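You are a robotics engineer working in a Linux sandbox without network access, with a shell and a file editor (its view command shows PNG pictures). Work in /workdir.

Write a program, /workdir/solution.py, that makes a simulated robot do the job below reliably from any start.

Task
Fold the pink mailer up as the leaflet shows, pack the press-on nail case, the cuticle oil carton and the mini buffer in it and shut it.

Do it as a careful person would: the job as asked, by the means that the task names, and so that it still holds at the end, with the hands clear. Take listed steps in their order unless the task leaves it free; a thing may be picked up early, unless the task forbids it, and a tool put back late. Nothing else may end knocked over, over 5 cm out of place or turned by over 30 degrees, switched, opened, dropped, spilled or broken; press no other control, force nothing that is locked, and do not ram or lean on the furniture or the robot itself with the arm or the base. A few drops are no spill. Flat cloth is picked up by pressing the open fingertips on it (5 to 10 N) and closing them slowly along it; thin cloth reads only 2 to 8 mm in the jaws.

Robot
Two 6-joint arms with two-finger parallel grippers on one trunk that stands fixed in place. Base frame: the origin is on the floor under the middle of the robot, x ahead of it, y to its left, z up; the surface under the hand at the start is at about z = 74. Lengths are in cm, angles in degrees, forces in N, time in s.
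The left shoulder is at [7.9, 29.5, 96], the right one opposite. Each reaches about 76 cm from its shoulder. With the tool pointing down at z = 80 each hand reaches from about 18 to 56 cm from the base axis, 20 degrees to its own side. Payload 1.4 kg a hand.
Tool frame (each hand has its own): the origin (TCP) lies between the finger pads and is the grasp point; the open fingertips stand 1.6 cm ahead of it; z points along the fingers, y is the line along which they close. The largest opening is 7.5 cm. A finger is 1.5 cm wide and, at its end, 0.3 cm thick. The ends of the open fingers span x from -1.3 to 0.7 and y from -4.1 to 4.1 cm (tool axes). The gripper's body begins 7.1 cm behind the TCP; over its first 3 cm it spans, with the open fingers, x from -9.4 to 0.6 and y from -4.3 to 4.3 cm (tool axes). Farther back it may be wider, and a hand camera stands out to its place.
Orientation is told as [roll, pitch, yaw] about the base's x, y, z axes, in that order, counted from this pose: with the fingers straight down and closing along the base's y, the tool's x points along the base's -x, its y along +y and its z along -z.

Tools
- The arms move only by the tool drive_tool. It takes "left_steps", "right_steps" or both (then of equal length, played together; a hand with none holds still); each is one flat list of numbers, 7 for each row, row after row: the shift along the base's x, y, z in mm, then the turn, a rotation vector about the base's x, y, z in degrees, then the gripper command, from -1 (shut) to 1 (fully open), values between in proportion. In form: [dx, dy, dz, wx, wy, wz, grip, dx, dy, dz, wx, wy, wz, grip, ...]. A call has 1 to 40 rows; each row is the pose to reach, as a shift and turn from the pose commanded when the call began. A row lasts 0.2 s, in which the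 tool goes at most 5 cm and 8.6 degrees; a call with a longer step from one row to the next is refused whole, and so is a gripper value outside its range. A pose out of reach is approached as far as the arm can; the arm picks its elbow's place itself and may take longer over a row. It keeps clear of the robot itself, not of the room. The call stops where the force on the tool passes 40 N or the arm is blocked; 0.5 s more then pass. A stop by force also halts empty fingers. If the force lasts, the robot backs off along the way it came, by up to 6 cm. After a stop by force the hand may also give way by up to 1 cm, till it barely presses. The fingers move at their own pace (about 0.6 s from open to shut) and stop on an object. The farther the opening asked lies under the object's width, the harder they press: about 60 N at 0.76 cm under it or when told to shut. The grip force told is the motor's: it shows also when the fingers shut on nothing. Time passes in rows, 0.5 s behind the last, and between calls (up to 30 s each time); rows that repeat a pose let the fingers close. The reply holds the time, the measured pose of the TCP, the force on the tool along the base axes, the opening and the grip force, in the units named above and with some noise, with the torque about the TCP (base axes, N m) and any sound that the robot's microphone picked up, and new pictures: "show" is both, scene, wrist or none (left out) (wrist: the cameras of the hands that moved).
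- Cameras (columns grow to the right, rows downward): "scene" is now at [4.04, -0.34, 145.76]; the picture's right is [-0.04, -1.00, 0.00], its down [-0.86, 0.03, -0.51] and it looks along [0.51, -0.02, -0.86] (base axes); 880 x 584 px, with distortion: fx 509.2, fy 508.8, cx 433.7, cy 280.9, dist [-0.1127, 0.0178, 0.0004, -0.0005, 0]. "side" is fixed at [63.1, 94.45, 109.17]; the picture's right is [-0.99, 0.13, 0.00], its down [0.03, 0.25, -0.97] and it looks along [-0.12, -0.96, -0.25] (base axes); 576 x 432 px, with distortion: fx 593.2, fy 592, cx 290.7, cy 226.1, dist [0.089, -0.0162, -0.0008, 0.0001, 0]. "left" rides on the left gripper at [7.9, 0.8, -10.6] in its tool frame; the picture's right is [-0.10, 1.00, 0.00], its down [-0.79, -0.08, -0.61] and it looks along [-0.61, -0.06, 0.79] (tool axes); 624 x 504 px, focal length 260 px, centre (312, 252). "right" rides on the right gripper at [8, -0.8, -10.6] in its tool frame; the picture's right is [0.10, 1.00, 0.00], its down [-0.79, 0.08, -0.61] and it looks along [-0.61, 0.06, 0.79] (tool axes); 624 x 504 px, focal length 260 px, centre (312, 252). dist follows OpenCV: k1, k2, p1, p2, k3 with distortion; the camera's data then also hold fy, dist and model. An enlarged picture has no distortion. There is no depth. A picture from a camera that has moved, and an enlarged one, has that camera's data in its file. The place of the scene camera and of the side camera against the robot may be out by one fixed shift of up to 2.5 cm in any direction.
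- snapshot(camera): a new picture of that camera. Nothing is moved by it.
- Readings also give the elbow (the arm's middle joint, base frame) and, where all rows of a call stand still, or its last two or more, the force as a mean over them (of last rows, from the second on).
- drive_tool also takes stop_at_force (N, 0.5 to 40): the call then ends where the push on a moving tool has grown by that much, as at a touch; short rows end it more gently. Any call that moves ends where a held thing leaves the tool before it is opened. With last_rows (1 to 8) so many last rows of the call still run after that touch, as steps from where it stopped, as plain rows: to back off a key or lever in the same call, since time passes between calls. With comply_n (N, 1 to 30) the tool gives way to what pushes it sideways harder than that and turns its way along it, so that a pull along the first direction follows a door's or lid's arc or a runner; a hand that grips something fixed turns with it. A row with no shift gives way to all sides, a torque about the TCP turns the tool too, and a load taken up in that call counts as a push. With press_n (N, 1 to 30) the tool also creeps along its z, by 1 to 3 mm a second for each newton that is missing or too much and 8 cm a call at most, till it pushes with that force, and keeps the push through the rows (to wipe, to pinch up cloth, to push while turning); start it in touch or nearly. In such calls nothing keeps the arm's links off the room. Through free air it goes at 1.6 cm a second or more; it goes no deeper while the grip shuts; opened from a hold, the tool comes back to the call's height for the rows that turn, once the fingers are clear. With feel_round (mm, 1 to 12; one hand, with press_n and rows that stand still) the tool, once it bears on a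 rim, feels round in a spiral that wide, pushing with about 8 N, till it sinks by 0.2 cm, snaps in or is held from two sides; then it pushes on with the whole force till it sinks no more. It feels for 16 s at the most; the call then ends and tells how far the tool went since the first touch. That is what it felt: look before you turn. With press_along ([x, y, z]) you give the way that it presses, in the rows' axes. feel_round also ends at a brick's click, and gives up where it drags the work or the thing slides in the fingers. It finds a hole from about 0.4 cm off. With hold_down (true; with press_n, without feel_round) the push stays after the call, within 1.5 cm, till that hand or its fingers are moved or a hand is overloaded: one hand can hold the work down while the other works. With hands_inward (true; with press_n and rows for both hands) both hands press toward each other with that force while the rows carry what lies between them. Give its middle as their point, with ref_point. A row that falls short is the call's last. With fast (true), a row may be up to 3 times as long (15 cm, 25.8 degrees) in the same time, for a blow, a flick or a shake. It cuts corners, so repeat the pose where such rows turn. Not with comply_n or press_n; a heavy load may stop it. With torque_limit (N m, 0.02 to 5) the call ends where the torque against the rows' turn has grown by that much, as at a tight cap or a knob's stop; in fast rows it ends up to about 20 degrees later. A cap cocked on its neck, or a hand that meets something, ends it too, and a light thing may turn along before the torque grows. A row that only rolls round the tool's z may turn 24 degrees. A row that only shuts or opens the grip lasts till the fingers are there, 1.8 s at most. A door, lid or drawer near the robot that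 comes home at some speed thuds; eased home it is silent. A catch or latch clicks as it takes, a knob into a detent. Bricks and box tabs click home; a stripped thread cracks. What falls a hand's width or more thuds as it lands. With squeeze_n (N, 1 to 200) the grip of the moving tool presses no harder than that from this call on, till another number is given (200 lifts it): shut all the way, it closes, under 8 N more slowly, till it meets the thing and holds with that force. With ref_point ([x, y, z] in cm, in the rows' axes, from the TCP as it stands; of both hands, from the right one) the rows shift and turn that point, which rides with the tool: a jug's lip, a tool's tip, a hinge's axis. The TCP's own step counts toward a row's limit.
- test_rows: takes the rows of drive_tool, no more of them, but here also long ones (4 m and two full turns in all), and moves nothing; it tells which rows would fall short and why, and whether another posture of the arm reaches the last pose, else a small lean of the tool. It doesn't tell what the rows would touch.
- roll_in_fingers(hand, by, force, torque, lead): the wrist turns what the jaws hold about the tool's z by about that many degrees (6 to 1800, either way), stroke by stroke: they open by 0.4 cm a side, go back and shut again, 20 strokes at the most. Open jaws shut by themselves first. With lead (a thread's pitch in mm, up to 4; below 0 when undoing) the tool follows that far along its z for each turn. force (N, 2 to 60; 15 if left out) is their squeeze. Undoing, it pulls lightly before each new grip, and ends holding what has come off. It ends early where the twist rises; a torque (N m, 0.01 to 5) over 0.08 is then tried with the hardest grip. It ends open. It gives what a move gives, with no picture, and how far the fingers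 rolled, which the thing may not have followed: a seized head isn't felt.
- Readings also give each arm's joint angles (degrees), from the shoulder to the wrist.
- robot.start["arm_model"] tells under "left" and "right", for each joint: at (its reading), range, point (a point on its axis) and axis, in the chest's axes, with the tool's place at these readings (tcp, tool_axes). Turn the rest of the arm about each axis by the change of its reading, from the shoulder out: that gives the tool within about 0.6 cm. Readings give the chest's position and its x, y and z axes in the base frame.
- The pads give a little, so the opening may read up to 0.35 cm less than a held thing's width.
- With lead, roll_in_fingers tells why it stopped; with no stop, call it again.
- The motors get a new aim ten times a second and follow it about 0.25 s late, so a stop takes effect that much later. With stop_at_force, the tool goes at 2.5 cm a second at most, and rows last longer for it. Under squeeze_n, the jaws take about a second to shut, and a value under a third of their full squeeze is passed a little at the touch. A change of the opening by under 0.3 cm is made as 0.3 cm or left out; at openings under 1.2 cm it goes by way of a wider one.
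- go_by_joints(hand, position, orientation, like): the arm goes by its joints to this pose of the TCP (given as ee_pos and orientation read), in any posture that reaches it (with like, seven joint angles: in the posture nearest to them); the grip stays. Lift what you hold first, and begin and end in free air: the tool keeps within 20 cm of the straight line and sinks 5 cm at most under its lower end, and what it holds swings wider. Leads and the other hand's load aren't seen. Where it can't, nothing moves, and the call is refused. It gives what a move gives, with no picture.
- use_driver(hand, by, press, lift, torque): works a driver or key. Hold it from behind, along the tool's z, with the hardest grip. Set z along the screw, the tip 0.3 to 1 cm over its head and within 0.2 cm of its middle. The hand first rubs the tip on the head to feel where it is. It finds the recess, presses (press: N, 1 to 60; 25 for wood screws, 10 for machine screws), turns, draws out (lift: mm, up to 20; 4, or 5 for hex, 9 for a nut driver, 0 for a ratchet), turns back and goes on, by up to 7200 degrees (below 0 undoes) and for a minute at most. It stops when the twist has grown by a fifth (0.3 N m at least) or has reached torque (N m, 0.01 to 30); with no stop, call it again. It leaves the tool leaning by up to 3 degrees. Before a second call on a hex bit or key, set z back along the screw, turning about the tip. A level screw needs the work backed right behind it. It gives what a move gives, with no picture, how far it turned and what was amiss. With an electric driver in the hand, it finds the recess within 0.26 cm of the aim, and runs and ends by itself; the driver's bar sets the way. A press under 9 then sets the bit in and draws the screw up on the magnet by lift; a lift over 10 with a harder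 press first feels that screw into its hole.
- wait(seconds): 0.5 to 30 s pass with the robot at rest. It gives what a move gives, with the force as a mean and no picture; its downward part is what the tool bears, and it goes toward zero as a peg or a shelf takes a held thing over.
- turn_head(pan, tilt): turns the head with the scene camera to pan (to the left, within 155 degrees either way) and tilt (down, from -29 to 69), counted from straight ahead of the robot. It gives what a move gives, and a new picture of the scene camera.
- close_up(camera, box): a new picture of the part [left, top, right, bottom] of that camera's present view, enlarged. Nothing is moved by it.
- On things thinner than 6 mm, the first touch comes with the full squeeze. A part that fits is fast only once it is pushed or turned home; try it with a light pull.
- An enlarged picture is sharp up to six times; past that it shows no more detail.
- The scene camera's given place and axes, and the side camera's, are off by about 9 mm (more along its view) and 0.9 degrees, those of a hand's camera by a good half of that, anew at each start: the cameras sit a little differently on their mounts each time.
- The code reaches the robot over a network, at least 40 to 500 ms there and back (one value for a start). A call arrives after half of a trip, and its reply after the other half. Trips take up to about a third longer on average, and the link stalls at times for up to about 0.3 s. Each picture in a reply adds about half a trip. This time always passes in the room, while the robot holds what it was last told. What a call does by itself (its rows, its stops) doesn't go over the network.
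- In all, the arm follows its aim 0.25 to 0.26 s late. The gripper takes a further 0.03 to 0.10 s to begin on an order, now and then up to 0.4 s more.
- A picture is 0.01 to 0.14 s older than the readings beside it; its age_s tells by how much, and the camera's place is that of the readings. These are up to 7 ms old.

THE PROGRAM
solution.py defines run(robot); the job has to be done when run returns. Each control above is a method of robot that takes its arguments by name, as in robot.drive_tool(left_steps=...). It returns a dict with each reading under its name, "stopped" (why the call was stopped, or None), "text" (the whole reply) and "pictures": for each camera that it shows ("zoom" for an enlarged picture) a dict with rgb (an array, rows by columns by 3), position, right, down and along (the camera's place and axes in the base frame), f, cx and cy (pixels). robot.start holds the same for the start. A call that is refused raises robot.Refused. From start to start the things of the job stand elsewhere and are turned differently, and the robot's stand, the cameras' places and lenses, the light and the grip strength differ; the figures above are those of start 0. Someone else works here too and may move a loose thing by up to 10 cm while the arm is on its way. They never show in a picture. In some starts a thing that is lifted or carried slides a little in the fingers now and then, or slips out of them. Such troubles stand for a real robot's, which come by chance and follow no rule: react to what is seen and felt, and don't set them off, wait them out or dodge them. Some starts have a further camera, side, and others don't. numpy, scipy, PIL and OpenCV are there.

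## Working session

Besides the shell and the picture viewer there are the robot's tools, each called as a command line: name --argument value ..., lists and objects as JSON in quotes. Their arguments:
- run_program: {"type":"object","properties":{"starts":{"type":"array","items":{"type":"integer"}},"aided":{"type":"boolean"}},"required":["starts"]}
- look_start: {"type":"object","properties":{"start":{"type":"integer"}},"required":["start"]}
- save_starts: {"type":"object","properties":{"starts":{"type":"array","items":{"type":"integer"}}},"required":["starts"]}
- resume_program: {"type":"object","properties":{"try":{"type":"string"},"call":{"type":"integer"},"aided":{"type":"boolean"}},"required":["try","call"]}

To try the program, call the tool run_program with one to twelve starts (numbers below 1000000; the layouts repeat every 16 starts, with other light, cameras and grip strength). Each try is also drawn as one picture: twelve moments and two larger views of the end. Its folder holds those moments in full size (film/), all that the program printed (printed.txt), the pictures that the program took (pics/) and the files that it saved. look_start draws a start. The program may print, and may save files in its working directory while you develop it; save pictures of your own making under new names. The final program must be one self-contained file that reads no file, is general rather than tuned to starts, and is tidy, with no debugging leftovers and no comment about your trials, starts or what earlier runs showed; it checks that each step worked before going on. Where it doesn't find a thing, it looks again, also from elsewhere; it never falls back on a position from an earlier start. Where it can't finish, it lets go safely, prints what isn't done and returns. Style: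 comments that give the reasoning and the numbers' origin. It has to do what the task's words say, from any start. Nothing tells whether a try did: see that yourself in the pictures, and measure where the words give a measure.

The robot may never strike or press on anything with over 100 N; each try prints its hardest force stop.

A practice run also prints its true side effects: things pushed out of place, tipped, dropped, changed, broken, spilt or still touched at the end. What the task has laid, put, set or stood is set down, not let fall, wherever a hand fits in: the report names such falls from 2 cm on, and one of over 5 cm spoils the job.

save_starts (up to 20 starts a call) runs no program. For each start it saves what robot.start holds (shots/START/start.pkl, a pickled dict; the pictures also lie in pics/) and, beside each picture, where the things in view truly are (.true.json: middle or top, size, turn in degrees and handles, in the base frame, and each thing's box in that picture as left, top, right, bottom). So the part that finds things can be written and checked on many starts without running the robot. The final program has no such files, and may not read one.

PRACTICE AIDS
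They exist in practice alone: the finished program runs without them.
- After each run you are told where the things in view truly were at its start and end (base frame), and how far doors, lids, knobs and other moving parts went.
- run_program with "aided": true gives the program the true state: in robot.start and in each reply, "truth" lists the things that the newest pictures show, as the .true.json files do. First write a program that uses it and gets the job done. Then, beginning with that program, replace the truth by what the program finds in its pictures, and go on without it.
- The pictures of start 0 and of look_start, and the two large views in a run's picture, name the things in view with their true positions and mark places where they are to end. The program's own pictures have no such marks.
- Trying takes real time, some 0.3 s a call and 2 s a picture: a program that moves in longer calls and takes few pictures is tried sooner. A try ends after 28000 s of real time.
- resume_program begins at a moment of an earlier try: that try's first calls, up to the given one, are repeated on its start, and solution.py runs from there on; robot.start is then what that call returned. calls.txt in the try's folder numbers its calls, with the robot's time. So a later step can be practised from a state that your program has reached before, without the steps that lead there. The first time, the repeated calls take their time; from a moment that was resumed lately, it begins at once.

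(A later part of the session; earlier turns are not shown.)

run_program --starts '[64,66,68,70,71,72,73,74,75,76,77,79]' --aided true

```text
start 64: the program ran to its end; ended at 1827 s after 855 calls; force stops 0; side effects: none; picture: runs/137_start64/film.png
truly, at the start (base frame, cm): pink mailer middle [41.5, -4.1, 74.1], turned -126.0 degrees; press-on nail case middle [64.2, 26.6, 75.2], turned 96.0 degrees; pink mailer inside top [41.8, -4.4, 74.3], turned -126.0 degrees; cuticle oil carton middle [71.4, 27.3, 75.2], turned 96.0 degrees; mini buffer middle [77.0, 27.9, 75.2], turned 96.0 degrees; pink mailer right front ear middle [27.2, -8.8, 74.1], turned to -0.0 degrees (shut 90.0, open 0.0); pink mailer front wall middle [34.1, 1.1, 74.1], turned to 0.0 degrees (shut 90.0, open 0.0); pink mailer left front ear middle [41.3, 10.9, 74.1], turned to -0.0 degrees (shut 90.0, open 0.0); pink mailer right outer wall middle [33.9, -14.7, 74.1], turned to -0.0 degrees (shut 90.0, open 0.0); pink mailer right wall top middle [31.9, -17.5, 74.1], turned to 0.0 degrees (shut 90.0, open 0.0); pink mailer right inner wall middle [29.9, -20.3, 74.1], turned to 0.0 degrees (shut 90.0, open 0.0); pink mailer left wall top middle [51.1, 9.3, 74.1], turned to 0.0 degrees (shut 90.0, open 0.0); pink mailer left inner wall middle [53.1, 12.1, 74.1], turned to 0.0 degrees (shut 90.0, open 0.0); pink mailer left outer wall middle [49.1, 6.4, 74.1], turned to -0.0 degrees (shut 90.0, open 0.0); pink mailer right back ear middle [41.7, -19.2, 74.1], turned to 0.0 degrees (shut 90.0, open 0.0); pink mailer back wall middle [48.8, -9.4, 74.1], turned to -0.0 degrees (shut 90.0, open 0.0)
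truly, at the end (base frame, cm): pink mailer middle [38.9, -3.0, 74.1], turned -158.0 degrees; press-on nail case middle [42.6, -4.3, 75.1], turned 29.0 degrees; pink mailer inside top [39.1, -3.3, 74.3], turned -158.0 degrees; cuticle oil carton middle [39.1, 0.2, 75.1], turned 21.0 degrees; mini buffer middle [33.9, -5.9, 75.1], turned 111.0 degrees; mailer leaflet middle [63.5, -41.0, 87.3], turned -134.0 degrees
truly, parts that move: pink mailer right front ear turns from 90 (shut) to 0 (open) degrees: -0 at the start, -51.1 to 172 on the way, 89.5 at the end; pink mailer front wall turns from 90 (shut) to 0 (open) degrees: 0 at the start, 0 to 152.8 on the way, 89.3 at the end; pink mailer left front ear turns from 90 (shut) to 0 (open) degrees: -0 at the start, -46 to 172 on the way, 89.5 at the end; pink mailer right outer wall turns from 90 (shut) to 0 (open) degrees: -0 at the start, -0 to 90.4 on the way, 89.6 at the end; pink mailer right wall top turns from 90 (shut) to 0 (open) degrees: 0 at the start, 0 to 99.5 on the way, 80.3 at the end; pink mailer right inner wall turns from 90 (shut) to 0 (open) degrees: 0 at the start, 0 to 106.6 on the way, 99 at the end; pink mailer left wall top turns from 90 (shut) to 0 (open) degrees: 0 at the start, 0 to 98.2 on the way, 89.9 at the end; pink mailer left inner wall turns from 90 (shut) to 0 (open) degrees: 0 at the start, 0 to 104.6 on the way, 89.5 at the end
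The mailer is folded, packed and shut.

start 66: the program ran to its end; ended at 1642 s after 709 calls; force stops 0; side effects: none; picture: runs/137_start66/film.png
truly, at the start (base frame, cm): pink mailer middle [44.9, -24.7, 74.1], turned -71.0 degrees; press-on nail case middle [50.2, 27.5, 75.2], turned -43.0 degrees; pink mailer inside top [45.3, -24.6, 74.3], turned -71.0 degrees; cuticle oil carton middle [45.3, 22.3, 75.2], turned -43.0 degrees; mini buffer middle [41.4, 18.2, 75.2], turned -43.0 degrees; pink mailer left front ear middle [32.5, -16.2, 74.1], turned to -0.0 degrees (shut 90.0, open 0.0); pink mailer left outer wall middle [40.6, -12.4, 74.1], turned to -0.0 degrees (shut 90.0, open 0.0); pink mailer left wall top middle [39.5, -9.1, 74.1], turned to 0.0 degrees (shut 90.0, open 0.0); pink mailer front wall middle [36.4, -27.7, 74.1], turned to 0.0 degrees (shut 90.0, open 0.0); pink mailer left inner wall middle [38.4, -5.9, 74.1], turned to 0.0 degrees (shut 90.0, open 0.0); pink mailer left back ear middle [49.3, -10.3, 74.1], turned to 0.0 degrees (shut 90.0, open 0.0); pink mailer back wall middle [53.5, -21.7, 74.1], turned to -0.0 degrees (shut 90.0, open 0.0); pink mailer right front ear middle [40.5, -39.1, 74.1], turned to -0.0 degrees (shut 90.0, open 0.0); pink mailer right outer wall middle [49.2, -37.0, 74.1], turned to -0.0 degrees (shut 90.0, open 0.0); pink mailer left lid wing middle [58.3, -8.3, 74.1], turned to 0.0 degrees (shut 90.0, open 0.0); pink mailer lid middle [61.9, -18.8, 74.1], turned to -0.0 degrees (shut 90.0, open 0.0)
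truly, at the end (base frame, cm): pink mailer middle [36.6, -8.1, 74.1], turned -150.0 degrees; press-on nail case middle [40.4, -8.3, 75.1], turned -149.0 degrees; pink mailer inside top [36.8, -8.4, 74.3], turned -150.0 degrees; cuticle oil carton middle [36.8, -4.6, 75.1], turned -151.0 degrees; mini buffer middle [32.7, -12.1, 75.1], turned -61.0 degrees; cream order tray middle [46.2, 23.1, 74.6], turned -43.0 degrees
truly, parts that move: pink mailer left front ear turns from 90 (shut) to 0 (open) degrees: -0 at the start, -47 to 170.6 on the way, 89.7 at the end; pink mailer left outer wall turns from 90 (shut) to 0 (open) degrees: -0 at the start, -3.1 to 90.5 on the way, 89.6 at the end; pink mailer left wall top turns from 90 (shut) to 0 (open) degrees: 0 at the start, -2.1 to 91.1 on the way, 87.1 at the end; pink mailer front wall turns from 90 (shut) to 0 (open) degrees: 0 at the start, 0 to 153.4 on the way, 89.3 at the end; pink mailer left inner wall turns from 90 (shut) to 0 (open) degrees: 0 at the start, -1.9 to 112.1 on the way, 92.2 at the end; pink mailer left back ear turns from 90 (shut) to 0 (open) degrees: 0 at the start, -6.5 to 172 on the way, 90 at the end; pink mailer back wall turns from 90 (shut) to 0 (open) degrees: -0 at the start, -0 to 138.3 on the way, 91.1 at the end; pink mailer right front ear turns from 90 (shut) to 0 (open) degrees: -0 at the start, -52.8 to 172 on the way, 89.5 at the end
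The mailer is folded, packed and shut.

start 68: the program ran to its end; ended at 1658 s after 813 calls; force stops 0; side effects: none; picture: runs/137_start68/film.png
truly, at the start (base frame, cm): pink mailer middle [38.7, -20.9, 74.1], turned -82.0 degrees; press-on nail case middle [40.8, 8.5, 75.2], turned 139.0 degrees; pink mailer inside top [39.1, -20.9, 74.3], turned -82.0 degrees; cuticle oil carton middle [45.6, 14.0, 75.2], turned 139.0 degrees; mini buffer middle [49.2, 18.2, 75.2], turned 139.0 degrees; pink mailer front wall middle [29.7, -22.2, 74.1], turned to 0.0 degrees (shut 90.0, open 0.0); pink mailer left outer wall middle [36.9, -8.1, 74.1], turned to -0.0 degrees (shut 90.0, open 0.0); pink mailer left front ear middle [28.2, -10.1, 74.1], turned to -0.0 degrees (shut 90.0, open 0.0); pink mailer back wall middle [47.6, -19.7, 74.1], turned to -0.0 degrees (shut 90.0, open 0.0); pink mailer left wall top middle [36.4, -4.6, 74.1], turned to 0.0 degrees (shut 90.0, open 0.0); pink mailer left back ear middle [45.8, -7.7, 74.1], turned to 0.0 degrees (shut 90.0, open 0.0); pink mailer right front ear middle [31.5, -34.2, 74.1], turned to -0.0 degrees (shut 90.0, open 0.0); pink mailer right outer wall middle [40.4, -33.8, 74.1], turned to -0.0 degrees (shut 90.0, open 0.0); pink mailer left inner wall middle [36.0, -1.2, 74.1], turned to 0.0 degrees (shut 90.0, open 0.0); cream order tray middle [44.8, 13.1, 74.6], turned 139.0 degrees; pink mailer right back ear middle [49.1, -31.7, 74.1], turned to 0.0 degrees (shut 90.0, open 0.0)
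truly, at the end (base frame, cm): pink mailer middle [39.1, -8.3, 74.1], turned -162.0 degrees; press-on nail case middle [43.3, -9.9, 75.1], turned 22.0 degrees; pink mailer inside top [39.3, -8.6, 74.3], turned -162.0 degrees; cuticle oil carton middle [40.2, -5.5, 75.1], turned -163.0 degrees; mini buffer middle [34.4, -10.2, 75.1], turned 109.0 degrees
truly, parts that move: pink mailer front wall turns from 90 (shut) to 0 (open) degrees: 0 at the start, 0 to 152.8 on the way, 89.2 at the end; pink mailer left outer wall turns from 90 (shut) to 0 (open) degrees: -0 at the start, -0 to 91.7 on the way, 89.6 at the end; pink mailer left front ear turns from 90 (shut) to 0 (open) degrees: -0 at the start, -46.6 to 167.5 on the way, 89.5 at the end; pink mailer back wall turns from 90 (shut) to 0 (open) degrees: -0 at the start, -0 to 143 on the way, 91.2 at the end; pink mailer left wall top turns from 90 (shut) to 0 (open) degrees: 0 at the start, 0 to 91.6 on the way, 89.6 at the end; pink mailer left back ear turns from 90 (shut) to 0 (open) degrees: 0 at the start, -5.1 to 172 on the way, 89.5 at the end; pink mailer right front ear turns from 90 (shut) to 0 (open) degrees: -0 at the start, -50.5 to 172 on the way, 89.5 at the end; pink mailer right outer wall turns from 90 (shut) to 0 (open) degrees: -0 at the start, -0 to 90.4 on the way, 89.6 at the end
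The mailer is folded, packed and shut.

start 70: the program ran to its end; ended at 1294 s after 674 calls; force stops 0; side effects: none; picture: runs/137_start70/film.png
truly, at the start (base frame, cm): pink mailer middle [34.1, -26.3, 74.1], turned -118.0 degrees; press-on nail case middle [66.4, -1.8, 75.2], turned 155.0 degrees; pink mailer inside top [34.5, -26.5, 74.3], turned -118.0 degrees; cuticle oil carton middle [69.5, 4.7, 75.2], turned 155.0 degrees; mini buffer middle [71.9, 9.8, 75.2], turned 155.0 degrees; pink mailer front wall middle [26.2, -22.0, 74.1], turned to 0.0 degrees (shut 90.0, open 0.0); pink mailer left outer wall middle [40.3, -14.8, 74.1], turned to -0.0 degrees (shut 90.0, open 0.0); pink mailer left front ear middle [32.0, -11.4, 74.1], turned to -0.0 degrees (shut 90.0, open 0.0); pink mailer back wall middle [42.1, -30.5, 74.1], turned to -0.0 degrees (shut 90.0, open 0.0); pink mailer right front ear middle [20.6, -32.8, 74.1], turned to -0.0 degrees (shut 90.0, open 0.0); pink mailer left wall top middle [41.9, -11.7, 74.1], turned to 0.0 degrees (shut 90.0, open 0.0); pink mailer right outer wall middle [28.0, -37.7, 74.1], turned to -0.0 degrees (shut 90.0, open 0.0); pink mailer left back ear middle [47.7, -19.8, 74.1], turned to 0.0 degrees (shut 90.0, open 0.0); pink mailer left inner wall middle [43.5, -8.7, 74.1], turned to 0.0 degrees (shut 90.0, open 0.0); pink mailer right back ear middle [36.3, -41.2, 74.1], turned to 0.0 degrees (shut 90.0, open 0.0); pink mailer right wall top middle [26.4, -40.8, 74.1], turned to 0.0 degrees (shut 90.0, open 0.0)
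truly, at the end (base frame, cm): pink mailer middle [37.0, -8.7, 74.1], turned -102.0 degrees; press-on nail case middle [39.8, -6.1, 75.1], turned 80.0 degrees; pink mailer inside top [37.4, -8.8, 74.3], turned -102.0 degrees; cuticle oil carton middle [34.1, -8.1, 75.1], turned 77.0 degrees; mini buffer middle [37.0, -14.3, 76.0], turned 159.0 degrees; pink mailer right lid wing middle [45.0, -19.4, 85.2], turned to 88.6 degrees (shut 90.0, open 0.0); mailer leaflet middle [63.6, -56.8, 87.3], turned -138.0 degrees; pink mailer right wall top middle [35.0, -18.0, 80.5], turned to 80.7 degrees (shut 90.0, open 0.0); pink mailer right back ear middle [38.3, -18.7, 77.2], turned to 89.5 degrees (shut 90.0, open 0.0); pink mailer right outer wall middle [35.0, -18.4, 77.3], turned to 89.6 degrees (shut 90.0, open 0.0); pink mailer right inner wall middle [35.1, -17.7, 77.5], turned to 98.6 degrees (shut 90.0, open 0.0); pink mailer tuck flap middle [55.2, -12.6, 87.1], turned to 1.2 degrees (shut 90.0, open 0.0)
truly, parts that move: pink mailer front wall turns from 90 (shut) to 0 (open) degrees: 0 at the start, 0 to 152 on the way, 89.5 at the end; pink mailer left outer wall turns from 90 (shut) to 0 (open) degrees: -0 at the start, -0 to 90.5 on the way, 89.6 at the end; pink mailer left front ear turns from 90 (shut) to 0 (open) degrees: -0 at the start, -43.4 to 172 on the way, 89.5 at the end; pink mailer back wall turns from 90 (shut) to 0 (open) degrees: -0 at the start, -0 to 138.5 on the way, 89.2 at the end; pink mailer right front ear turns from 90 (shut) to 0 (open) degrees: -0 at the start, -48 to 171.2 on the way, 89.5 at the end; pink mailer left wall top turns from 90 (shut) to 0 (open) degrees: 0 at the start, 0 to 96.9 on the way, 80.7 at the end;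 pink mailer right outer wall turns from 90 (shut) to 0 (open) degrees: -0 at the start, -0 to 90.4 on the way, 89.6 at the end; pink mailer left back ear turns from 90 (shut) to 0 (open) degrees: 0 at the start, -7 to 172 on the way, 89.5 at the end
Not done: pack the mini buffer, set the wings square, shut the lid, bend the tuck flap.

start 71: the program ran to its end; ended at 1650 s after 756 calls; force stops 1, the hardest at 40 N; side effects: none; picture: runs/137_start71/film.png
truly, at the start (base frame, cm): pink mailer middle [44.8, -22.0, 74.1], turned -64.0 degrees; press-on nail case middle [50.6, 17.5, 75.2], turned -28.0 degrees; pink mailer inside top [45.1, -21.9, 74.3], turned -64.0 degrees; cuticle oil carton middle [47.2, 11.1, 75.2], turned -28.0 degrees; mini buffer middle [44.6, 6.2, 75.2], turned -28.0 degrees; pink mailer left front ear middle [31.5, -15.0, 74.1], turned to -0.0 degrees (shut 90.0, open 0.0); pink mailer left outer wall middle [39.1, -10.3, 74.1], turned to -0.0 degrees (shut 90.0, open 0.0); pink mailer front wall middle [36.6, -25.9, 74.1], turned to 0.0 degrees (shut 90.0, open 0.0); pink mailer left wall top middle [37.6, -7.2, 74.1], turned to 0.0 degrees (shut 90.0, open 0.0); pink mailer left inner wall middle [36.2, -4.1, 74.1], turned to 0.0 degrees (shut 90.0, open 0.0); pink mailer left back ear middle [47.6, -7.3, 74.1], turned to 0.0 degrees (shut 90.0, open 0.0); pink mailer back wall middle [52.9, -18.1, 74.1], turned to -0.0 degrees (shut 90.0, open 0.0); pink mailer right front ear middle [41.9, -36.8, 74.1], turned to -0.0 degrees (shut 90.0, open 0.0); pink mailer right outer wall middle [50.4, -33.8, 74.1], turned to -0.0 degrees (shut 90.0, open 0.0); pink mailer left lid wing middle [56.2, -4.3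, 74.1], turned to 0.0 degrees (shut 90.0, open 0.0); pink mailer right wall top middle [51.9, -36.9, 74.1], turned to 0.0 degrees (shut 90.0, open 0.0)
truly, at the end (base frame, cm): pink mailer middle [36.8, -9.2, 74.1], turned -152.0 degrees; press-on nail case middle [40.3, -10.1, 75.1], turned -153.0 degrees; pink mailer inside top [37.0, -9.6, 74.3], turned -152.0 degrees; cuticle oil carton middle [36.5, -5.9, 75.1], turned -151.0 degrees; mini buffer middle [32.3, -12.3, 75.1], turned -62.0 degrees
truly, parts that move: pink mailer left front ear turns from 90 (shut) to 0 (open) degrees: -0 at the start, -45.3 to 169.2 on the way, 89.5 at the end; pink mailer left outer wall turns from 90 (shut) to 0 (open) degrees: -0 at the start, -3.4 to 90.4 on the way, 89.6 at the end; pink mailer front wall turns from 90 (shut) to 0 (open) degrees: 0 at the start, 0 to 152.7 on the way, 89.2 at the end; pink mailer left wall top turns from 90 (shut) to 0 (open) degrees: 0 at the start, -2.2 to 89 on the way, 87.4 at the end; pink mailer left inner wall turns from 90 (shut) to 0 (open) degrees: 0 at the start, -2.1 to 111.4 on the way, 91.9 at the end; pink mailer left back ear turns from 90 (shut) to 0 (open) degrees: 0 at the start, -1.1 to 172 on the way, 89.5 at the end; pink mailer back wall turns from 90 (shut) to 0 (open) degrees: -0 at the start, -0 to 136.7 on the way, 91.2 at the end; pink mailer right front ear turns from 90 (shut) to 0 (open) degrees: -0 at the start, -50.5 to 167.1 on the way, 89.5 at the end
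The mailer is folded, packed and shut.

start 72: the program ran to its end; ended at 1496 s after 686 calls; force stops 0; side effects: none; picture: runs/137_start72/film.png
truly, at the start (base frame, cm): pink mailer middle [29.9, -25.0, 74.1], turned -107.0 degrees; press-on nail case middle [55.8, 0.0, 75.2], turned 148.0 degrees; pink mailer inside top [30.3, -25.1, 74.3], turned -107.0 degrees; cuticle oil carton middle [59.6, 6.1, 75.2], turned 148.0 degrees; mini buffer middle [62.6, 10.8, 75.2], turned 148.0 degrees; pink mailer left outer wall middle [33.7, -12.6, 74.1], turned to -0.0 degrees (shut 90.0, open 0.0); pink mailer left front ear middle [24.9, -10.8, 74.1], turned to -0.0 degrees (shut 90.0, open 0.0); pink mailer front wall middle [21.3, -22.4, 74.1], turned to 0.0 degrees (shut 90.0, open 0.0); pink mailer left wall top middle [34.7, -9.2, 74.1], turned to 0.0 degrees (shut 90.0, open 0.0); pink mailer left back ear middle [42.0, -16.0, 74.1], turned to 0.0 degrees (shut 90.0, open 0.0); pink mailer back wall middle [38.6, -27.7, 74.1], turned to -0.0 degrees (shut 90.0, open 0.0); pink mailer left inner wall middle [35.7, -6.0, 74.1], turned to 0.0 degrees (shut 90.0, open 0.0); pink mailer right front ear middle [17.9, -34.0, 74.1], turned to -0.0 degrees (shut 90.0, open 0.0); pink mailer right outer wall middle [26.2, -37.5, 74.1], turned to -0.0 degrees (shut 90.0, open 0.0); pink mailer right back ear middle [34.9, -39.2, 74.1], turned to 0.0 degrees (shut 90.0, open 0.0); pink mailer left lid wing middle [50.4, -19.7, 74.1], turned to 0.0 degrees (shut 90.0, open 0.0)
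truly, at the end (base frame, cm): pink mailer middle [36.2, -3.0, 74.1], turned -149.0 degrees; press-on nail case middle [39.0, -4.3, 75.1], turned 26.0 degrees; pink mailer inside top [36.4, -3.3, 74.3], turned -149.0 degrees; cuticle oil carton middle [36.1, 0.2, 75.1], turned 32.0 degrees; mini buffer middle [31.7, -6.3, 75.1], turned 119.0 degrees; mailer leaflet middle [50.1, -57.5, 87.3], turned -140.0 degrees
truly, parts that move: pink mailer left outer wall turns from 90 (shut) to 0 (open) degrees: -0 at the start, -0 to 90.7 on the way, 89.6 at the end; pink mailer left front ear turns from 90 (shut) to 0 (open) degrees: -0 at the start, -48.6 to 172 on the way, 89.5 at the end; pink mailer front wall turns from 90 (shut) to 0 (open) degrees: 0 at the start, 0 to 153.4 on the way, 89.2 at the end; pink mailer left wall top turns from 90 (shut) to 0 (open) degrees: 0 at the start, 0 to 99.2 on the way, 81.7 at the end; pink mailer left back ear turns from 90 (shut) to 0 (open) degrees: 0 at the start, -21.9 to 171.8 on the way, 89.5 at the end; pink mailer back wall turns from 90 (shut) to 0 (open) degrees: -0 at the start, -0 to 144.9 on the way, 91.2 at the end; pink mailer left inner wall turns from 90 (shut) to 0 (open) degrees: 0 at the start, 0 to 107.6 on the way, 97.6 at the end; pink mailer right front ear turns from 90 (shut) to 0 (open) degrees: -0 at the start, -52.7 to 172 on the way, 89.5 at the end
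The mailer is folded, packed and shut.

start 73: the program ran to its end; ended at 1659 s after 709 calls; force stops 0; side effects: none; picture: runs/137_start73/film.png
truly, at the start (base frame, cm): pink mailer middle [48.3, -21.2, 74.1], turned -88.0 degrees; press-on nail case middle [44.1, 24.9, 75.2], turned 4.0 degrees; pink mailer inside top [48.7, -21.2, 74.3], turned -88.0 degrees; cuticle oil carton middle [44.6, 17.7, 75.2], turned 4.0 degrees; mini buffer middle [45.0, 12.1, 75.2], turned 4.0 degrees; pink mailer left front ear middle [39.0, -9.4, 74.1], turned to -0.0 degrees (shut 90.0, open 0.0); pink mailer front wall middle [39.2, -21.5, 74.1], turned to 0.0 degrees (shut 90.0, open 0.0); pink mailer left outer wall middle [47.9, -8.2, 74.1], turned to -0.0 degrees (shut 90.0, open 0.0); pink mailer left wall top middle [47.7, -4.8, 74.1], turned to 0.0 degrees (shut 90.0, open 0.0); pink mailer left inner wall middle [47.6, -1.3, 74.1], turned to 0.0 degrees (shut 90.0, open 0.0); pink mailer right front ear middle [39.7, -33.6, 74.1], turned to -0.0 degrees (shut 90.0, open 0.0); pink mailer left back ear middle [56.8, -8.9, 74.1], turned to 0.0 degrees (shut 90.0, open 0.0); pink mailer back wall middle [57.3, -21.0, 74.1], turned to -0.0 degrees (shut 90.0, open 0.0); pink mailer right outer wall middle [48.6, -34.2, 74.1], turned to -0.0 degrees (shut 90.0, open 0.0); pink mailer right wall top middle [48.8, -37.7, 74.1], turned to 0.0 degrees (shut 90.0, open 0.0); cream order tray middle [44.5, 18.9, 74.6], turned 4.0 degrees
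truly, at the end (base frame, cm): pink mailer middle [39.0, -15.9, 74.1], turned -171.0 degrees; press-on nail case middle [42.1, -17.5, 75.1], turned -169.0 degrees; pink mailer inside top [39.1, -16.3, 74.3], turned -171.0 degrees; cuticle oil carton middle [39.9, -12.9, 75.1], turned -169.0 degrees; mini buffer middle [33.7, -17.7, 75.1], turned -80.0 degrees; pink mailer back wall middle [40.0, -21.7, 77.3], turned to 91.0 degrees (shut 90.0, open 0.0); pink mailer right wall top middle [29.6, -17.4, 80.5], turned to 81.1 degrees (shut 90.0, open 0.0); pink mailer lid middle [39.0, -15.9, 80.2], turned to 91.0 degrees (shut 90.0, open 0.0); pink mailer right back ear middle [30.2, -20.6, 77.1], turned to 89.5 degrees (shut 90.0, open 0.0); pink mailer right lid wing middle [30.4, -17.4, 77.9], turned to 89.1 degrees (shut 90.0, open 0.0)
truly, parts that move: pink mailer left front ear turns from 90 (shut) to 0 (open) degrees: -0 at the start, -43 to 169.3 on the way, 89.5 at the end; pink mailer front wall turns from 90 (shut) to 0 (open) degrees: 0 at the start, 0 to 151.9 on the way, 89.4 at the end; pink mailer left outer wall turns from 90 (shut) to 0 (open) degrees: -0 at the start, -0 to 90.5 on the way, 89.6 at the end; pink mailer left wall top turns from 90 (shut) to 0 (open) degrees: 0 at the start, 0 to 96.8 on the way, 88.3 at the end; pink mailer left inner wall turns from 90 (shut) to 0 (open) degrees: 0 at the start, 0 to 112.2 on the way, 91 at the end; pink mailer right front ear turns from 90 (shut) to 0 (open) degrees: -0 at the start, -47.6 to 172 on the way, 89.5 at the end; pink mailer left back ear turns from 90 (shut) to 0 (open) degrees: 0 at the start, -8.3 to 172 on the way, 90 at the end; pink mailer back wall turns from 90 (shut) to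 0 (open) degrees: -0 at the start, -0 to 145.1 on the way, 91 at the end
The mailer is folded, packed and shut.

start 74: the program ran to its end; ended at 2059 s after 879 calls; force stops 0; side effects: none; picture: runs/137_start74/film.png
truly, at the start (base frame, cm): pink mailer middle [25.9, -19.2, 74.1], turned -151.0 degrees; press-on nail case middle [57.7, 4.3, 75.2], turned -153.0 degrees; pink mailer inside top [26.1, -19.5, 74.3], turned -151.0 degrees; cuticle oil carton middle [54.5, 10.7, 75.2], turned -153.0 degrees; mini buffer middle [52.0, 15.7, 75.2], turned -153.0 degrees; pink mailer left outer wall middle [37.2, -12.8, 74.1], turned to -0.0 degrees (shut 90.0, open 0.0); pink mailer left back ear middle [40.8, -21.0, 74.1], turned to 0.0 degrees (shut 90.0, open 0.0); pink mailer left wall top middle [40.3, -11.1, 74.1], turned to 0.0 degrees (shut 90.0, open 0.0); pink mailer back wall middle [30.3, -27.1, 74.1], turned to -0.0 degrees (shut 90.0, open 0.0); pink mailer left inner wall middle [43.2, -9.4, 74.1], turned to 0.0 degrees (shut 90.0, open 0.0); pink mailer left front ear middle [32.1, -5.5, 74.1], turned to -0.0 degrees (shut 90.0, open 0.0); pink mailer left lid wing middle [44.3, -29.5, 74.1], turned to 0.0 degrees (shut 90.0, open 0.0); pink mailer front wall middle [21.5, -11.3, 74.1], turned to 0.0 degrees (shut 90.0, open 0.0); pink mailer lid middle [34.7, -34.8, 74.1], turned to -0.0 degrees (shut 90.0, open 0.0); pink mailer right back ear middle [19.7, -32.9, 74.1], turned to 0.0 degrees (shut 90.0, open 0.0); pink mailer right outer wall middle [14.5, -25.5, 74.1], turned to -0.0 degrees (shut 90.0, open 0.0)
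truly, at the end (base frame, cm): pink mailer middle [39.3, -6.2, 74.1], turned -170.0 degrees; press-on nail case middle [42.9, -7.6, 75.1], turned 11.0 degrees; pink mailer inside top [39.4, -6.6, 74.3], turned -170.0 degrees; cuticle oil carton middle [40.8, -2.6, 75.1], turned 9.0 degrees; mini buffer middle [33.9, -7.2, 75.1], turned 99.0 degrees; mailer leaflet middle [49.9, -54.9, 87.3], turned -139.0 degrees
truly, parts that move: pink mailer left outer wall turns from 90 (shut) to 0 (open) degrees: -0 at the start, -0.4 to 90.5 on the way, 89.6 at the end; pink mailer left back ear turns from 90 (shut) to 0 (open) degrees: 0 at the start, -30.7 to 172 on the way, 90 at the end; pink mailer left wall top turns from 90 (shut) to 0 (open) degrees: 0 at the start, 0 to 99.4 on the way, 81.7 at the end; pink mailer back wall turns from 90 (shut) to 0 (open) degrees: -0 at the start, -0 to 148.1 on the way, 91.1 at the end; pink mailer left inner wall turns from 90 (shut) to 0 (open) degrees: 0 at the start, 0 to 111 on the way, 97.6 at the end; pink mailer left front ear turns from 90 (shut) to 0 (open) degrees: -0 at the start, -66.3 to 172 on the way, 89.5 at the end; pink mailer left lid wing turns from 90 (shut) to 0 (open) degrees: 0 at the start, 0 to 171.9 on the way, 89.1 at the end; pink mailer front wall turns from 90 (shut) to 0 (open) degrees: 0 at the start, 0 to 157.5 on the way, 89.3 at the end
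The mailer is folded, packed and shut.

start 75: the program ran to its end; ended at 1965 s after 827 calls; force stops 0; side effects: none; picture: runs/137_start75/film.png
truly, at the start (base frame, cm): pink mailer middle [28.8, -9.6, 74.1], turned -161.0 degrees; press-on nail case middle [64.1, 13.7, 75.2], turned -20.0 degrees; pink mailer inside top [28.9, -10.0, 74.3], turned -161.0 degrees; cuticle oil carton middle [61.6, 6.9, 75.2], turned -20.0 degrees; mini buffer middle [59.6, 1.7, 75.2], turned -20.0 degrees; pink mailer back wall middle [31.7, -18.2, 74.1], turned to -0.0 degrees (shut 90.0, open 0.0); pink mailer front wall middle [25.9, -1.1, 74.1], turned to 0.0 degrees (shut 90.0, open 0.0); pink mailer left outer wall middle [41.1, -5.5, 74.1], turned to -0.0 degrees (shut 90.0, open 0.0); pink mailer left back ear middle [43.1, -14.2, 74.1], turned to 0.0 degrees (shut 90.0, open 0.0); pink mailer left front ear middle [37.4, 2.7, 74.1], turned to -0.0 degrees (shut 90.0, open 0.0); pink mailer right outer wall middle [16.5, -13.8, 74.1], turned to -0.0 degrees (shut 90.0, open 0.0); pink mailer right back ear middle [20.1, -21.9, 74.1], turned to 0.0 degrees (shut 90.0, open 0.0); pink mailer lid middle [34.5, -26.6, 74.1], turned to -0.0 degrees (shut 90.0, open 0.0); pink mailer left wall top middle [44.4, -4.4, 74.1], turned to 0.0 degrees (shut 90.0, open 0.0); pink mailer right front ear middle [14.5, -5.0, 74.1], turned to -0.0 degrees (shut 90.0, open 0.0); pink mailer right wall top middle [13.2, -14.9, 74.1], turned to 0.0 degrees (shut 90.0, open 0.0)
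truly, at the end (base frame, cm): pink mailer middle [37.7, 0.0, 74.1], turned -161.0 degrees; press-on nail case middle [40.6, -0.8, 75.1], turned -162.0 degrees; pink mailer inside top [37.8, -0.4, 74.3], turned -161.0 degrees; cuticle oil carton middle [38.0, 3.5, 75.1], turned -161.0 degrees; mini buffer middle [32.6, -2.4, 75.1], turned -71.0 degrees; mailer leaflet middle [49.0, -50.2, 87.3], turned -150.0 degrees
truly, parts that move: pink mailer back wall turns from 90 (shut) to 0 (open) degrees: -0 at the start, -0 to 141.7 on the way, 91.2 at the end; pink mailer front wall turns from 90 (shut) to 0 (open) degrees: 0 at the start, 0 to 152.4 on the way, 89.2 at the end; pink mailer left outer wall turns from 90 (shut) to 0 (open) degrees: -0 at the start, -2.3 to 92.7 on the way, 89.6 at the end; pink mailer left back ear turns from 90 (shut) to 0 (open) degrees: 0 at the start, -13.4 to 172 on the way, 89.5 at the end; pink mailer left front ear turns from 90 (shut) to 0 (open) degrees: -0 at the start, -42.8 to 169.6 on the way, 89.5 at the end; pink mailer right outer wall turns from 90 (shut) to 0 (open) degrees: -0 at the start, -0 to 90.4 on the way, 89.6 at the end; pink mailer right back ear turns from 90 (shut) to 0 (open) degrees: 0 at the start, -13.4 to 167.2 on the way, 89.5 at the end; pink mailer lid turns from 90 (shut) to 0 (open) degrees: -0 at the start, -118.2 to 91.1 on the way, 91.1 at the end
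The mailer is folded, packed and shut.

start 76: the program ran to its end; ended at 1687 s after 767 calls; force stops 0; side effects: none; picture: runs/137_start76/film.png
truly, at the start (base frame, cm): pink mailer middle [37.9, -7.5, 74.1], turned -111.0 degrees; press-on nail case middle [72.3, 16.5, 75.2], turned -54.0 degrees; pink mailer inside top [38.2, -7.6, 74.3], turned -111.0 degrees; cuticle oil carton middle [66.5, 12.3, 75.2], turned -54.0 degrees; mini buffer middle [61.9, 9.1, 75.2], turned -54.0 degrees; pink mailer right front ear middle [25.2, -15.5, 74.1], turned to -0.0 degrees (shut 90.0, open 0.0); pink mailer front wall middle [29.5, -4.2, 74.1], turned to 0.0 degrees (shut 90.0, open 0.0); pink mailer right outer wall middle [33.2, -19.6, 74.1], turned to -0.0 degrees (shut 90.0, open 0.0); pink mailer right wall top middle [31.9, -22.8, 74.1], turned to 0.0 degrees (shut 90.0, open 0.0); pink mailer right inner wall middle [30.7, -26.0, 74.1], turned to 0.0 degrees (shut 90.0, open 0.0); pink mailer right back ear middle [41.8, -22.0, 74.1], turned to 0.0 degrees (shut 90.0, open 0.0); pink mailer back wall middle [46.3, -10.8, 74.1], turned to -0.0 degrees (shut 90.0, open 0.0); pink mailer left front ear middle [33.9, 7.1, 74.1], turned to -0.0 degrees (shut 90.0, open 0.0); pink mailer left outer wall middle [42.6, 4.6, 74.1], turned to -0.0 degrees (shut 90.0, open 0.0); pink mailer left back ear middle [50.6, 0.6, 74.1], turned to 0.0 degrees (shut 90.0, open 0.0); pink mailer right lid wing middle [50.7, -24.3, 74.1], turned to 0.0 degrees (shut 90.0, open 0.0)
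truly, at the end (base frame, cm): pink mailer middle [39.1, -2.8, 74.1], turned -153.0 degrees; press-on nail case middle [43.5, -3.3, 75.1], turned -153.0 degrees; pink mailer inside top [39.3, -3.1, 74.3], turned -153.0 degrees; cuticle oil carton middle [39.6, 0.8, 75.1], turned -156.0 degrees; mini buffer middle [34.5, -5.4, 75.1], turned -63.0 degrees; mailer leaflet middle [60.0, -47.0, 87.3], turned -130.0 degrees
truly, parts that move: pink mailer right front ear turns from 90 (shut) to 0 (open) degrees: -0 at the start, -53.3 to 172 on the way, 89.5 at the end; pink mailer front wall turns from 90 (shut) to 0 (open) degrees: 0 at the start, 0 to 153.5 on the way, 89.2 at the end; pink mailer right outer wall turns from 90 (shut) to 0 (open) degrees: -0 at the start, -0 to 90.4 on the way, 89.6 at the end; pink mailer right wall top turns from 90 (shut) to 0 (open) degrees: 0 at the start, 0 to 99.3 on the way, 80.8 at the end; pink mailer right inner wall turns from 90 (shut) to 0 (open) degrees: 0 at the start, 0 to 107.6 on the way, 98.5 at the end; pink mailer right back ear turns from 90 (shut) to 0 (open) degrees: 0 at the start, -3.5 to 170.6 on the way, 89.5 at the end; pink mailer back wall turns from 90 (shut) to 0 (open) degrees: -0 at the start, -0.1 to 136.8 on the way, 91.2 at the end; pink mailer left front ear turns from 90 (shut) to 0 (open) degrees: -0 at the start, -48 to 172 on the way, 89.5 at the end
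The mailer is folded, packed and shut.

start 77: the program ran to its end; ended at 2001 s after 947 calls; force stops 0; side effects: parcel tray was pushed out of place; picture: runs/137_start77/film.png
truly, at the start (base frame, cm): pink mailer middle [34.6, -12.1, 74.1], turned -148.0 degrees; press-on nail case middle [62.6, 8.4, 75.2], turned -180.0 degrees; pink mailer inside top [34.9, -12.4, 74.3], turned -148.0 degrees; cuticle oil carton middle [62.6, 15.6, 75.2], turned -180.0 degrees; mini buffer middle [62.6, 21.2, 75.2], turned -180.0 degrees; pink mailer back wall middle [39.5, -19.8, 74.1], turned to -0.0 degrees (shut 90.0, open 0.0); pink mailer right back ear middle [29.2, -26.1, 74.1], turned to 0.0 degrees (shut 90.0, open 0.0); pink mailer right outer wall middle [23.6, -19.0, 74.1], turned to -0.0 degrees (shut 90.0, open 0.0); pink mailer lid middle [44.2, -27.3, 74.1], turned to -0.0 degrees (shut 90.0, open 0.0); pink mailer left front ear middle [40.1, 1.9, 74.1], turned to -0.0 degrees (shut 90.0, open 0.0); pink mailer front wall middle [29.8, -4.5, 74.1], turned to 0.0 degrees (shut 90.0, open 0.0); pink mailer left back ear middle [49.7, -13.2, 74.1], turned to 0.0 degrees (shut 90.0, open 0.0); pink mailer left outer wall middle [45.6, -5.2, 74.1], turned to -0.0 degrees (shut 90.0, open 0.0); pink mailer right wall top middle [20.7, -20.9, 74.1], turned to 0.0 degrees (shut 90.0, open 0.0); pink mailer right lid wing middle [34.9, -33.2, 74.1], turned to 0.0 degrees (shut 90.0, open 0.0); pink mailer right front ear middle [19.6, -11.0, 74.1], turned to -0.0 degrees (shut 90.0, open 0.0)
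truly, at the end (base frame, cm): pink mailer middle [36.1, -5.0, 74.1], turned -158.0 degrees; press-on nail case middle [38.6, -6.4, 75.1], turned 20.0 degrees; pink mailer inside top [36.3, -5.4, 74.3], turned -158.0 degrees; cuticle oil carton middle [36.6, -1.7, 75.1], turned 23.0 degrees; mini buffer middle [31.0, -7.8, 75.1], turned 106.0 degrees; mailer leaflet middle [63.6, -49.7, 87.3], turned -120.0 degrees
truly, parts that move: pink mailer back wall turns from 90 (shut) to 0 (open) degrees: -0 at the start, -0 to 147 on the way, 91.2 at the end; pink mailer right back ear turns from 90 (shut) to 0 (open) degrees: 0 at the start, -27.3 to 165.3 on the way, 89.5 at the end; pink mailer right outer wall turns from 90 (shut) to 0 (open) degrees: -0 at the start, -0.8 to 90.4 on the way, 89.6 at the end; pink mailer lid turns from 90 (shut) to 0 (open) degrees: -0 at the start, -124.5 to 91.2 on the way, 91.1 at the end; pink mailer left front ear turns from 90 (shut) to 0 (open) degrees: -0 at the start, -45.6 to 172 on the way, 89.5 at the end; pink mailer front wall turns from 90 (shut) to 0 (open) degrees: 0 at the start, 0 to 152.9 on the way, 89.2 at the end; pink mailer left back ear turns from 90 (shut) to 0 (open) degrees: 0 at the start, -27.3 to 171.9 on the way, 89.5 at the end; pink mailer left outer wall turns from 90 (shut) to 0 (open) degrees: -0 at the start, -0 to 90.7 on the way, 89.6 at the end
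The mailer is folded, packed and shut.

start 79: the program ran to its end; ended at 1766 s after 782 calls; force stops 0; side effects: none; picture: runs/137_start79/film.png
truly, at the start (base frame, cm): pink mailer middle [35.7, -16.5, 74.1], turned -160.0 degrees; press-on nail case middle [58.7, 7.8, 75.2], turned -130.0 degrees; pink mailer inside top [35.8, -16.9, 74.3], turned -160.0 degrees; cuticle oil carton middle [53.2, 12.4, 75.2], turned -130.0 degrees; mini buffer middle [48.9, 16.0, 75.2], turned -130.0 degrees; pink mailer right front ear middle [21.2, -12.3, 74.1], turned to -0.0 degrees (shut 90.0, open 0.0); cream order tray middle [54.1, 11.7, 74.6], turned -130.0 degrees; pink mailer front wall middle [32.6, -8.0, 74.1], turned to 0.0 degrees (shut 90.0, open 0.0); pink mailer right outer wall middle [23.5, -21.0, 74.1], turned to -0.0 degrees (shut 90.0, open 0.0); pink mailer right wall top middle [20.2, -22.2, 74.1], turned to 0.0 degrees (shut 90.0, open 0.0); pink mailer left front ear middle [44.0, -3.9, 74.1], turned to -0.0 degrees (shut 90.0, open 0.0); pink mailer right inner wall middle [17.0, -23.4, 74.1], turned to 0.0 degrees (shut 90.0, open 0.0); pink mailer right back ear middle [27.4, -29.0, 74.1], turned to 0.0 degrees (shut 90.0, open 0.0); pink mailer back wall middle [38.8, -25.0, 74.1], turned to -0.0 degrees (shut 90.0, open 0.0); pink mailer left outer wall middle [47.9, -12.0, 74.1], turned to -0.0 degrees (shut 90.0, open 0.0); pink mailer left wall top middle [51.2, -10.8, 74.1], turned to 0.0 degrees (shut 90.0, open 0.0)
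truly, at the end (base frame, cm): pink mailer middle [36.1, -2.1, 74.1], turned -150.0 degrees; press-on nail case middle [39.0, -3.1, 75.1], turned 29.0 degrees; pink mailer inside top [36.3, -2.4, 74.3], turned -150.0 degrees; cuticle oil carton middle [36.2, 1.1, 75.1], turned 29.0 degrees; mini buffer middle [31.4, -5.0, 75.1], turned 120.0 degrees; mailer leaflet middle [49.5, -56.9, 87.3], turned -140.0 degrees
truly, parts that move: pink mailer right front ear turns from 90 (shut) to 0 (open) degrees: -0 at the start, -46.7 to 172 on the way, 89.5 at the end; pink mailer front wall turns from 90 (shut) to 0 (open) degrees: 0 at the start, 0 to 151.7 on the way, 89.2 at the end; pink mailer right outer wall turns from 90 (shut) to 0 (open) degrees: -0 at the start, -0 to 90.4 on the way, 89.6 at the end; pink mailer right wall top turns from 90 (shut) to 0 (open) degrees: 0 at the start, 0 to 99.3 on the way, 80.3 at the end; pink mailer left front ear turns from 90 (shut) to 0 (open) degrees: -0 at the start, -42 to 172 on the way, 89.5 at the end; pink mailer right inner wall turns from 90 (shut) to 0 (open) degrees: 0 at the start, 0 to 107.4 on the way, 99 at the end; pink mailer right back ear turns from 90 (shut) to 0 (open) degrees: 0 at the start, -9.2 to 169.7 on the way, 89.5 at the end; pink mailer back wall turns from 90 (shut) to 0 (open) degrees: -0 at the start, -0 to 139.9 on the way, 91.2 at the end
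The mailer is folded, packed and shut.
```

```bash
cd /workdir/src && ls && ./ov 137
```

```text
a_geo.py
b_arm.py
c_rig.py
d_model.py
dry.py
dry.txt
e1.py
e_see.py
ev.py
f_find.py
fmap.py
g_plan.py
gd.py
h_ways.py
i_bench.py
j_fold.py
k_pack.py
l_job.py
lg
lib.py
mk.sh
ov
sub.py
sv.py
t.py
t2.py
t3.py
t4.py
t5.py
tr
trm.py
tt
tt2
x1.py
x2.py
x3.py
z_debug.py
start64: find@0 wings@3 wings@109 wings@156 wings@180 back@206 front@250 front@296 front@326 ear@365 ear@403 ear@421 ear@447 side@466 side@521 case@578 case@598 carton@627 buffer@658 buffer@675 tray@702 tuck@714 lid@757 ![jaws did not get over fold.] tuck@791 lid@812
start66: find@0 wings@3 wings@59 back@109 back@154 front@183 front@216 front@245 ear@265 ear@302 ear@321 ear@351 side@372 ![FORCED.] side@425 side@471 side@484 case@532 carton@561 buffer@592 tuck@632 lid@665
start68: find@0 wings@3 wings@88 back@127 back@173 front@200 front@237 front@268 ear@288 ear@325 ear@343 ear@370 side@389 side@474 side@521 side@534 case@583 carton@612 buffer@642 tuck@681 lid@715 ![jaws did not get over fold.] tuck@749 lid@768
start70: find@0 wings@3 wings@67 back@115 front@157 front@192 front@223 ear@243 ear@281 ear@299 ear@327 side@345 side@397 case@455 case@476 carton@505 buffer@548 ![mini buffer is not to be seen.] buffer@585 ![mini buffer is not to be seen.] buffer@600 ![mini buffer is not to be seen.] buffer@615 ![mini buffer is not to be seen.] buffer@630 ![mini buffer is not to be seen.] buffer@645 ![mini buffer is not to be seen.] tray@660
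start71: find@0 wings@3 ![right hand stopped: stopped in row 23 (right hand): force on] wings@28 wings@78 back@117 front@162 front@197 ear@240 ear@279 ear@297 ear@326 side@345 ![FORCED.] side@397 ![jaws did not get over card.] side@411 ![jaws did not get over card.] ear@424 side@454 side@503 side@513 case@561 carton@590 buffer@621 sq@648 tuck@669 lid@700
start72: find@0 wings@3 wings@58 back@106 front@151 front@184 ear@226 ear@264 ![ear did not turn from there.] ear@295 ear@330 ear@357 side@375 side@428 case@489 carton@539 buffer@570 tuck@610 lid@642
start73: find@0 wings@3 wings@68 back@129 front@172 front@205 front@249 ear@269 ear@308 ear@325 ear@352 side@370 side@421 ![FORCED.] side@472 case@514 carton@543 ![cuticle oil carton is not where it was.] carton@574 buffer@604 tuck@632 lid@665
start74: find@0 wings@3 wings@59 wings@104 back@122 front@165 front@198 ![hands have no room.] front@225 front@259 ear@289 ear@334 ![ear did not turn from there.] ear@364 ear@400 ![right hand does not see mailer where it was.] ear@432 ear@454 ear@483 side@501 side@554 case@614 case@634 carton@664 buffer@695 tray@723 tray@735 tray@746 tuck@757 ![hands have no room.] tuck@781 lid@823
start75: find@0 wings@3 wings@107 back@157 back@216 front@267 front@311 ear@342 ![right hand fell short: arm would meet robot's body.] ear@368 ear@404 ear@422 ear@449 side@467 side@524 case@589 carton@618 buffer@661 buffer@678 tray@705 tuck@717 lid@748 ![jaws did not get over fold.] lid@782
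start76: find@0 wings@3 wings@87 back@133 back@186 front@226 front@272 front@314 ear@354 ear@392 ear@410 ear@437 side@456 side@514 case@575 case@595 carton@624 buffer@655 tray@683 tuck@695 lid@727
start77: find@0 wings@3 wings@39 back@106 front@151 front@187 front@219 ear@261 ear@299 ![ear did not turn from there.] ear@329 ![ear did not turn from there.] ear@381 ear@417 ear@446 side@463 side@518 case@576 ![jaws missed press-on nail case.] case@600 case@620 ![press-on nail case has left jaws.] case@649 ![press-on nail case has left jaws.] case@678 ![press-on nail case is not to be seen.] case@727 carton@755 buffer@786 tray@814 tray@826 tray@837 tray@848 tuck@859 lid@891
start79: find@0 wings@3 wings@57 wings@76 back@128 back@183 front@236 front@296 front@328 ear@347 ear@385 ear@403 ear@430 side@448 side@512 side@525 case@586 case@606 carton@636 buffer@667 tray@695 tuck@707 lid@738
```

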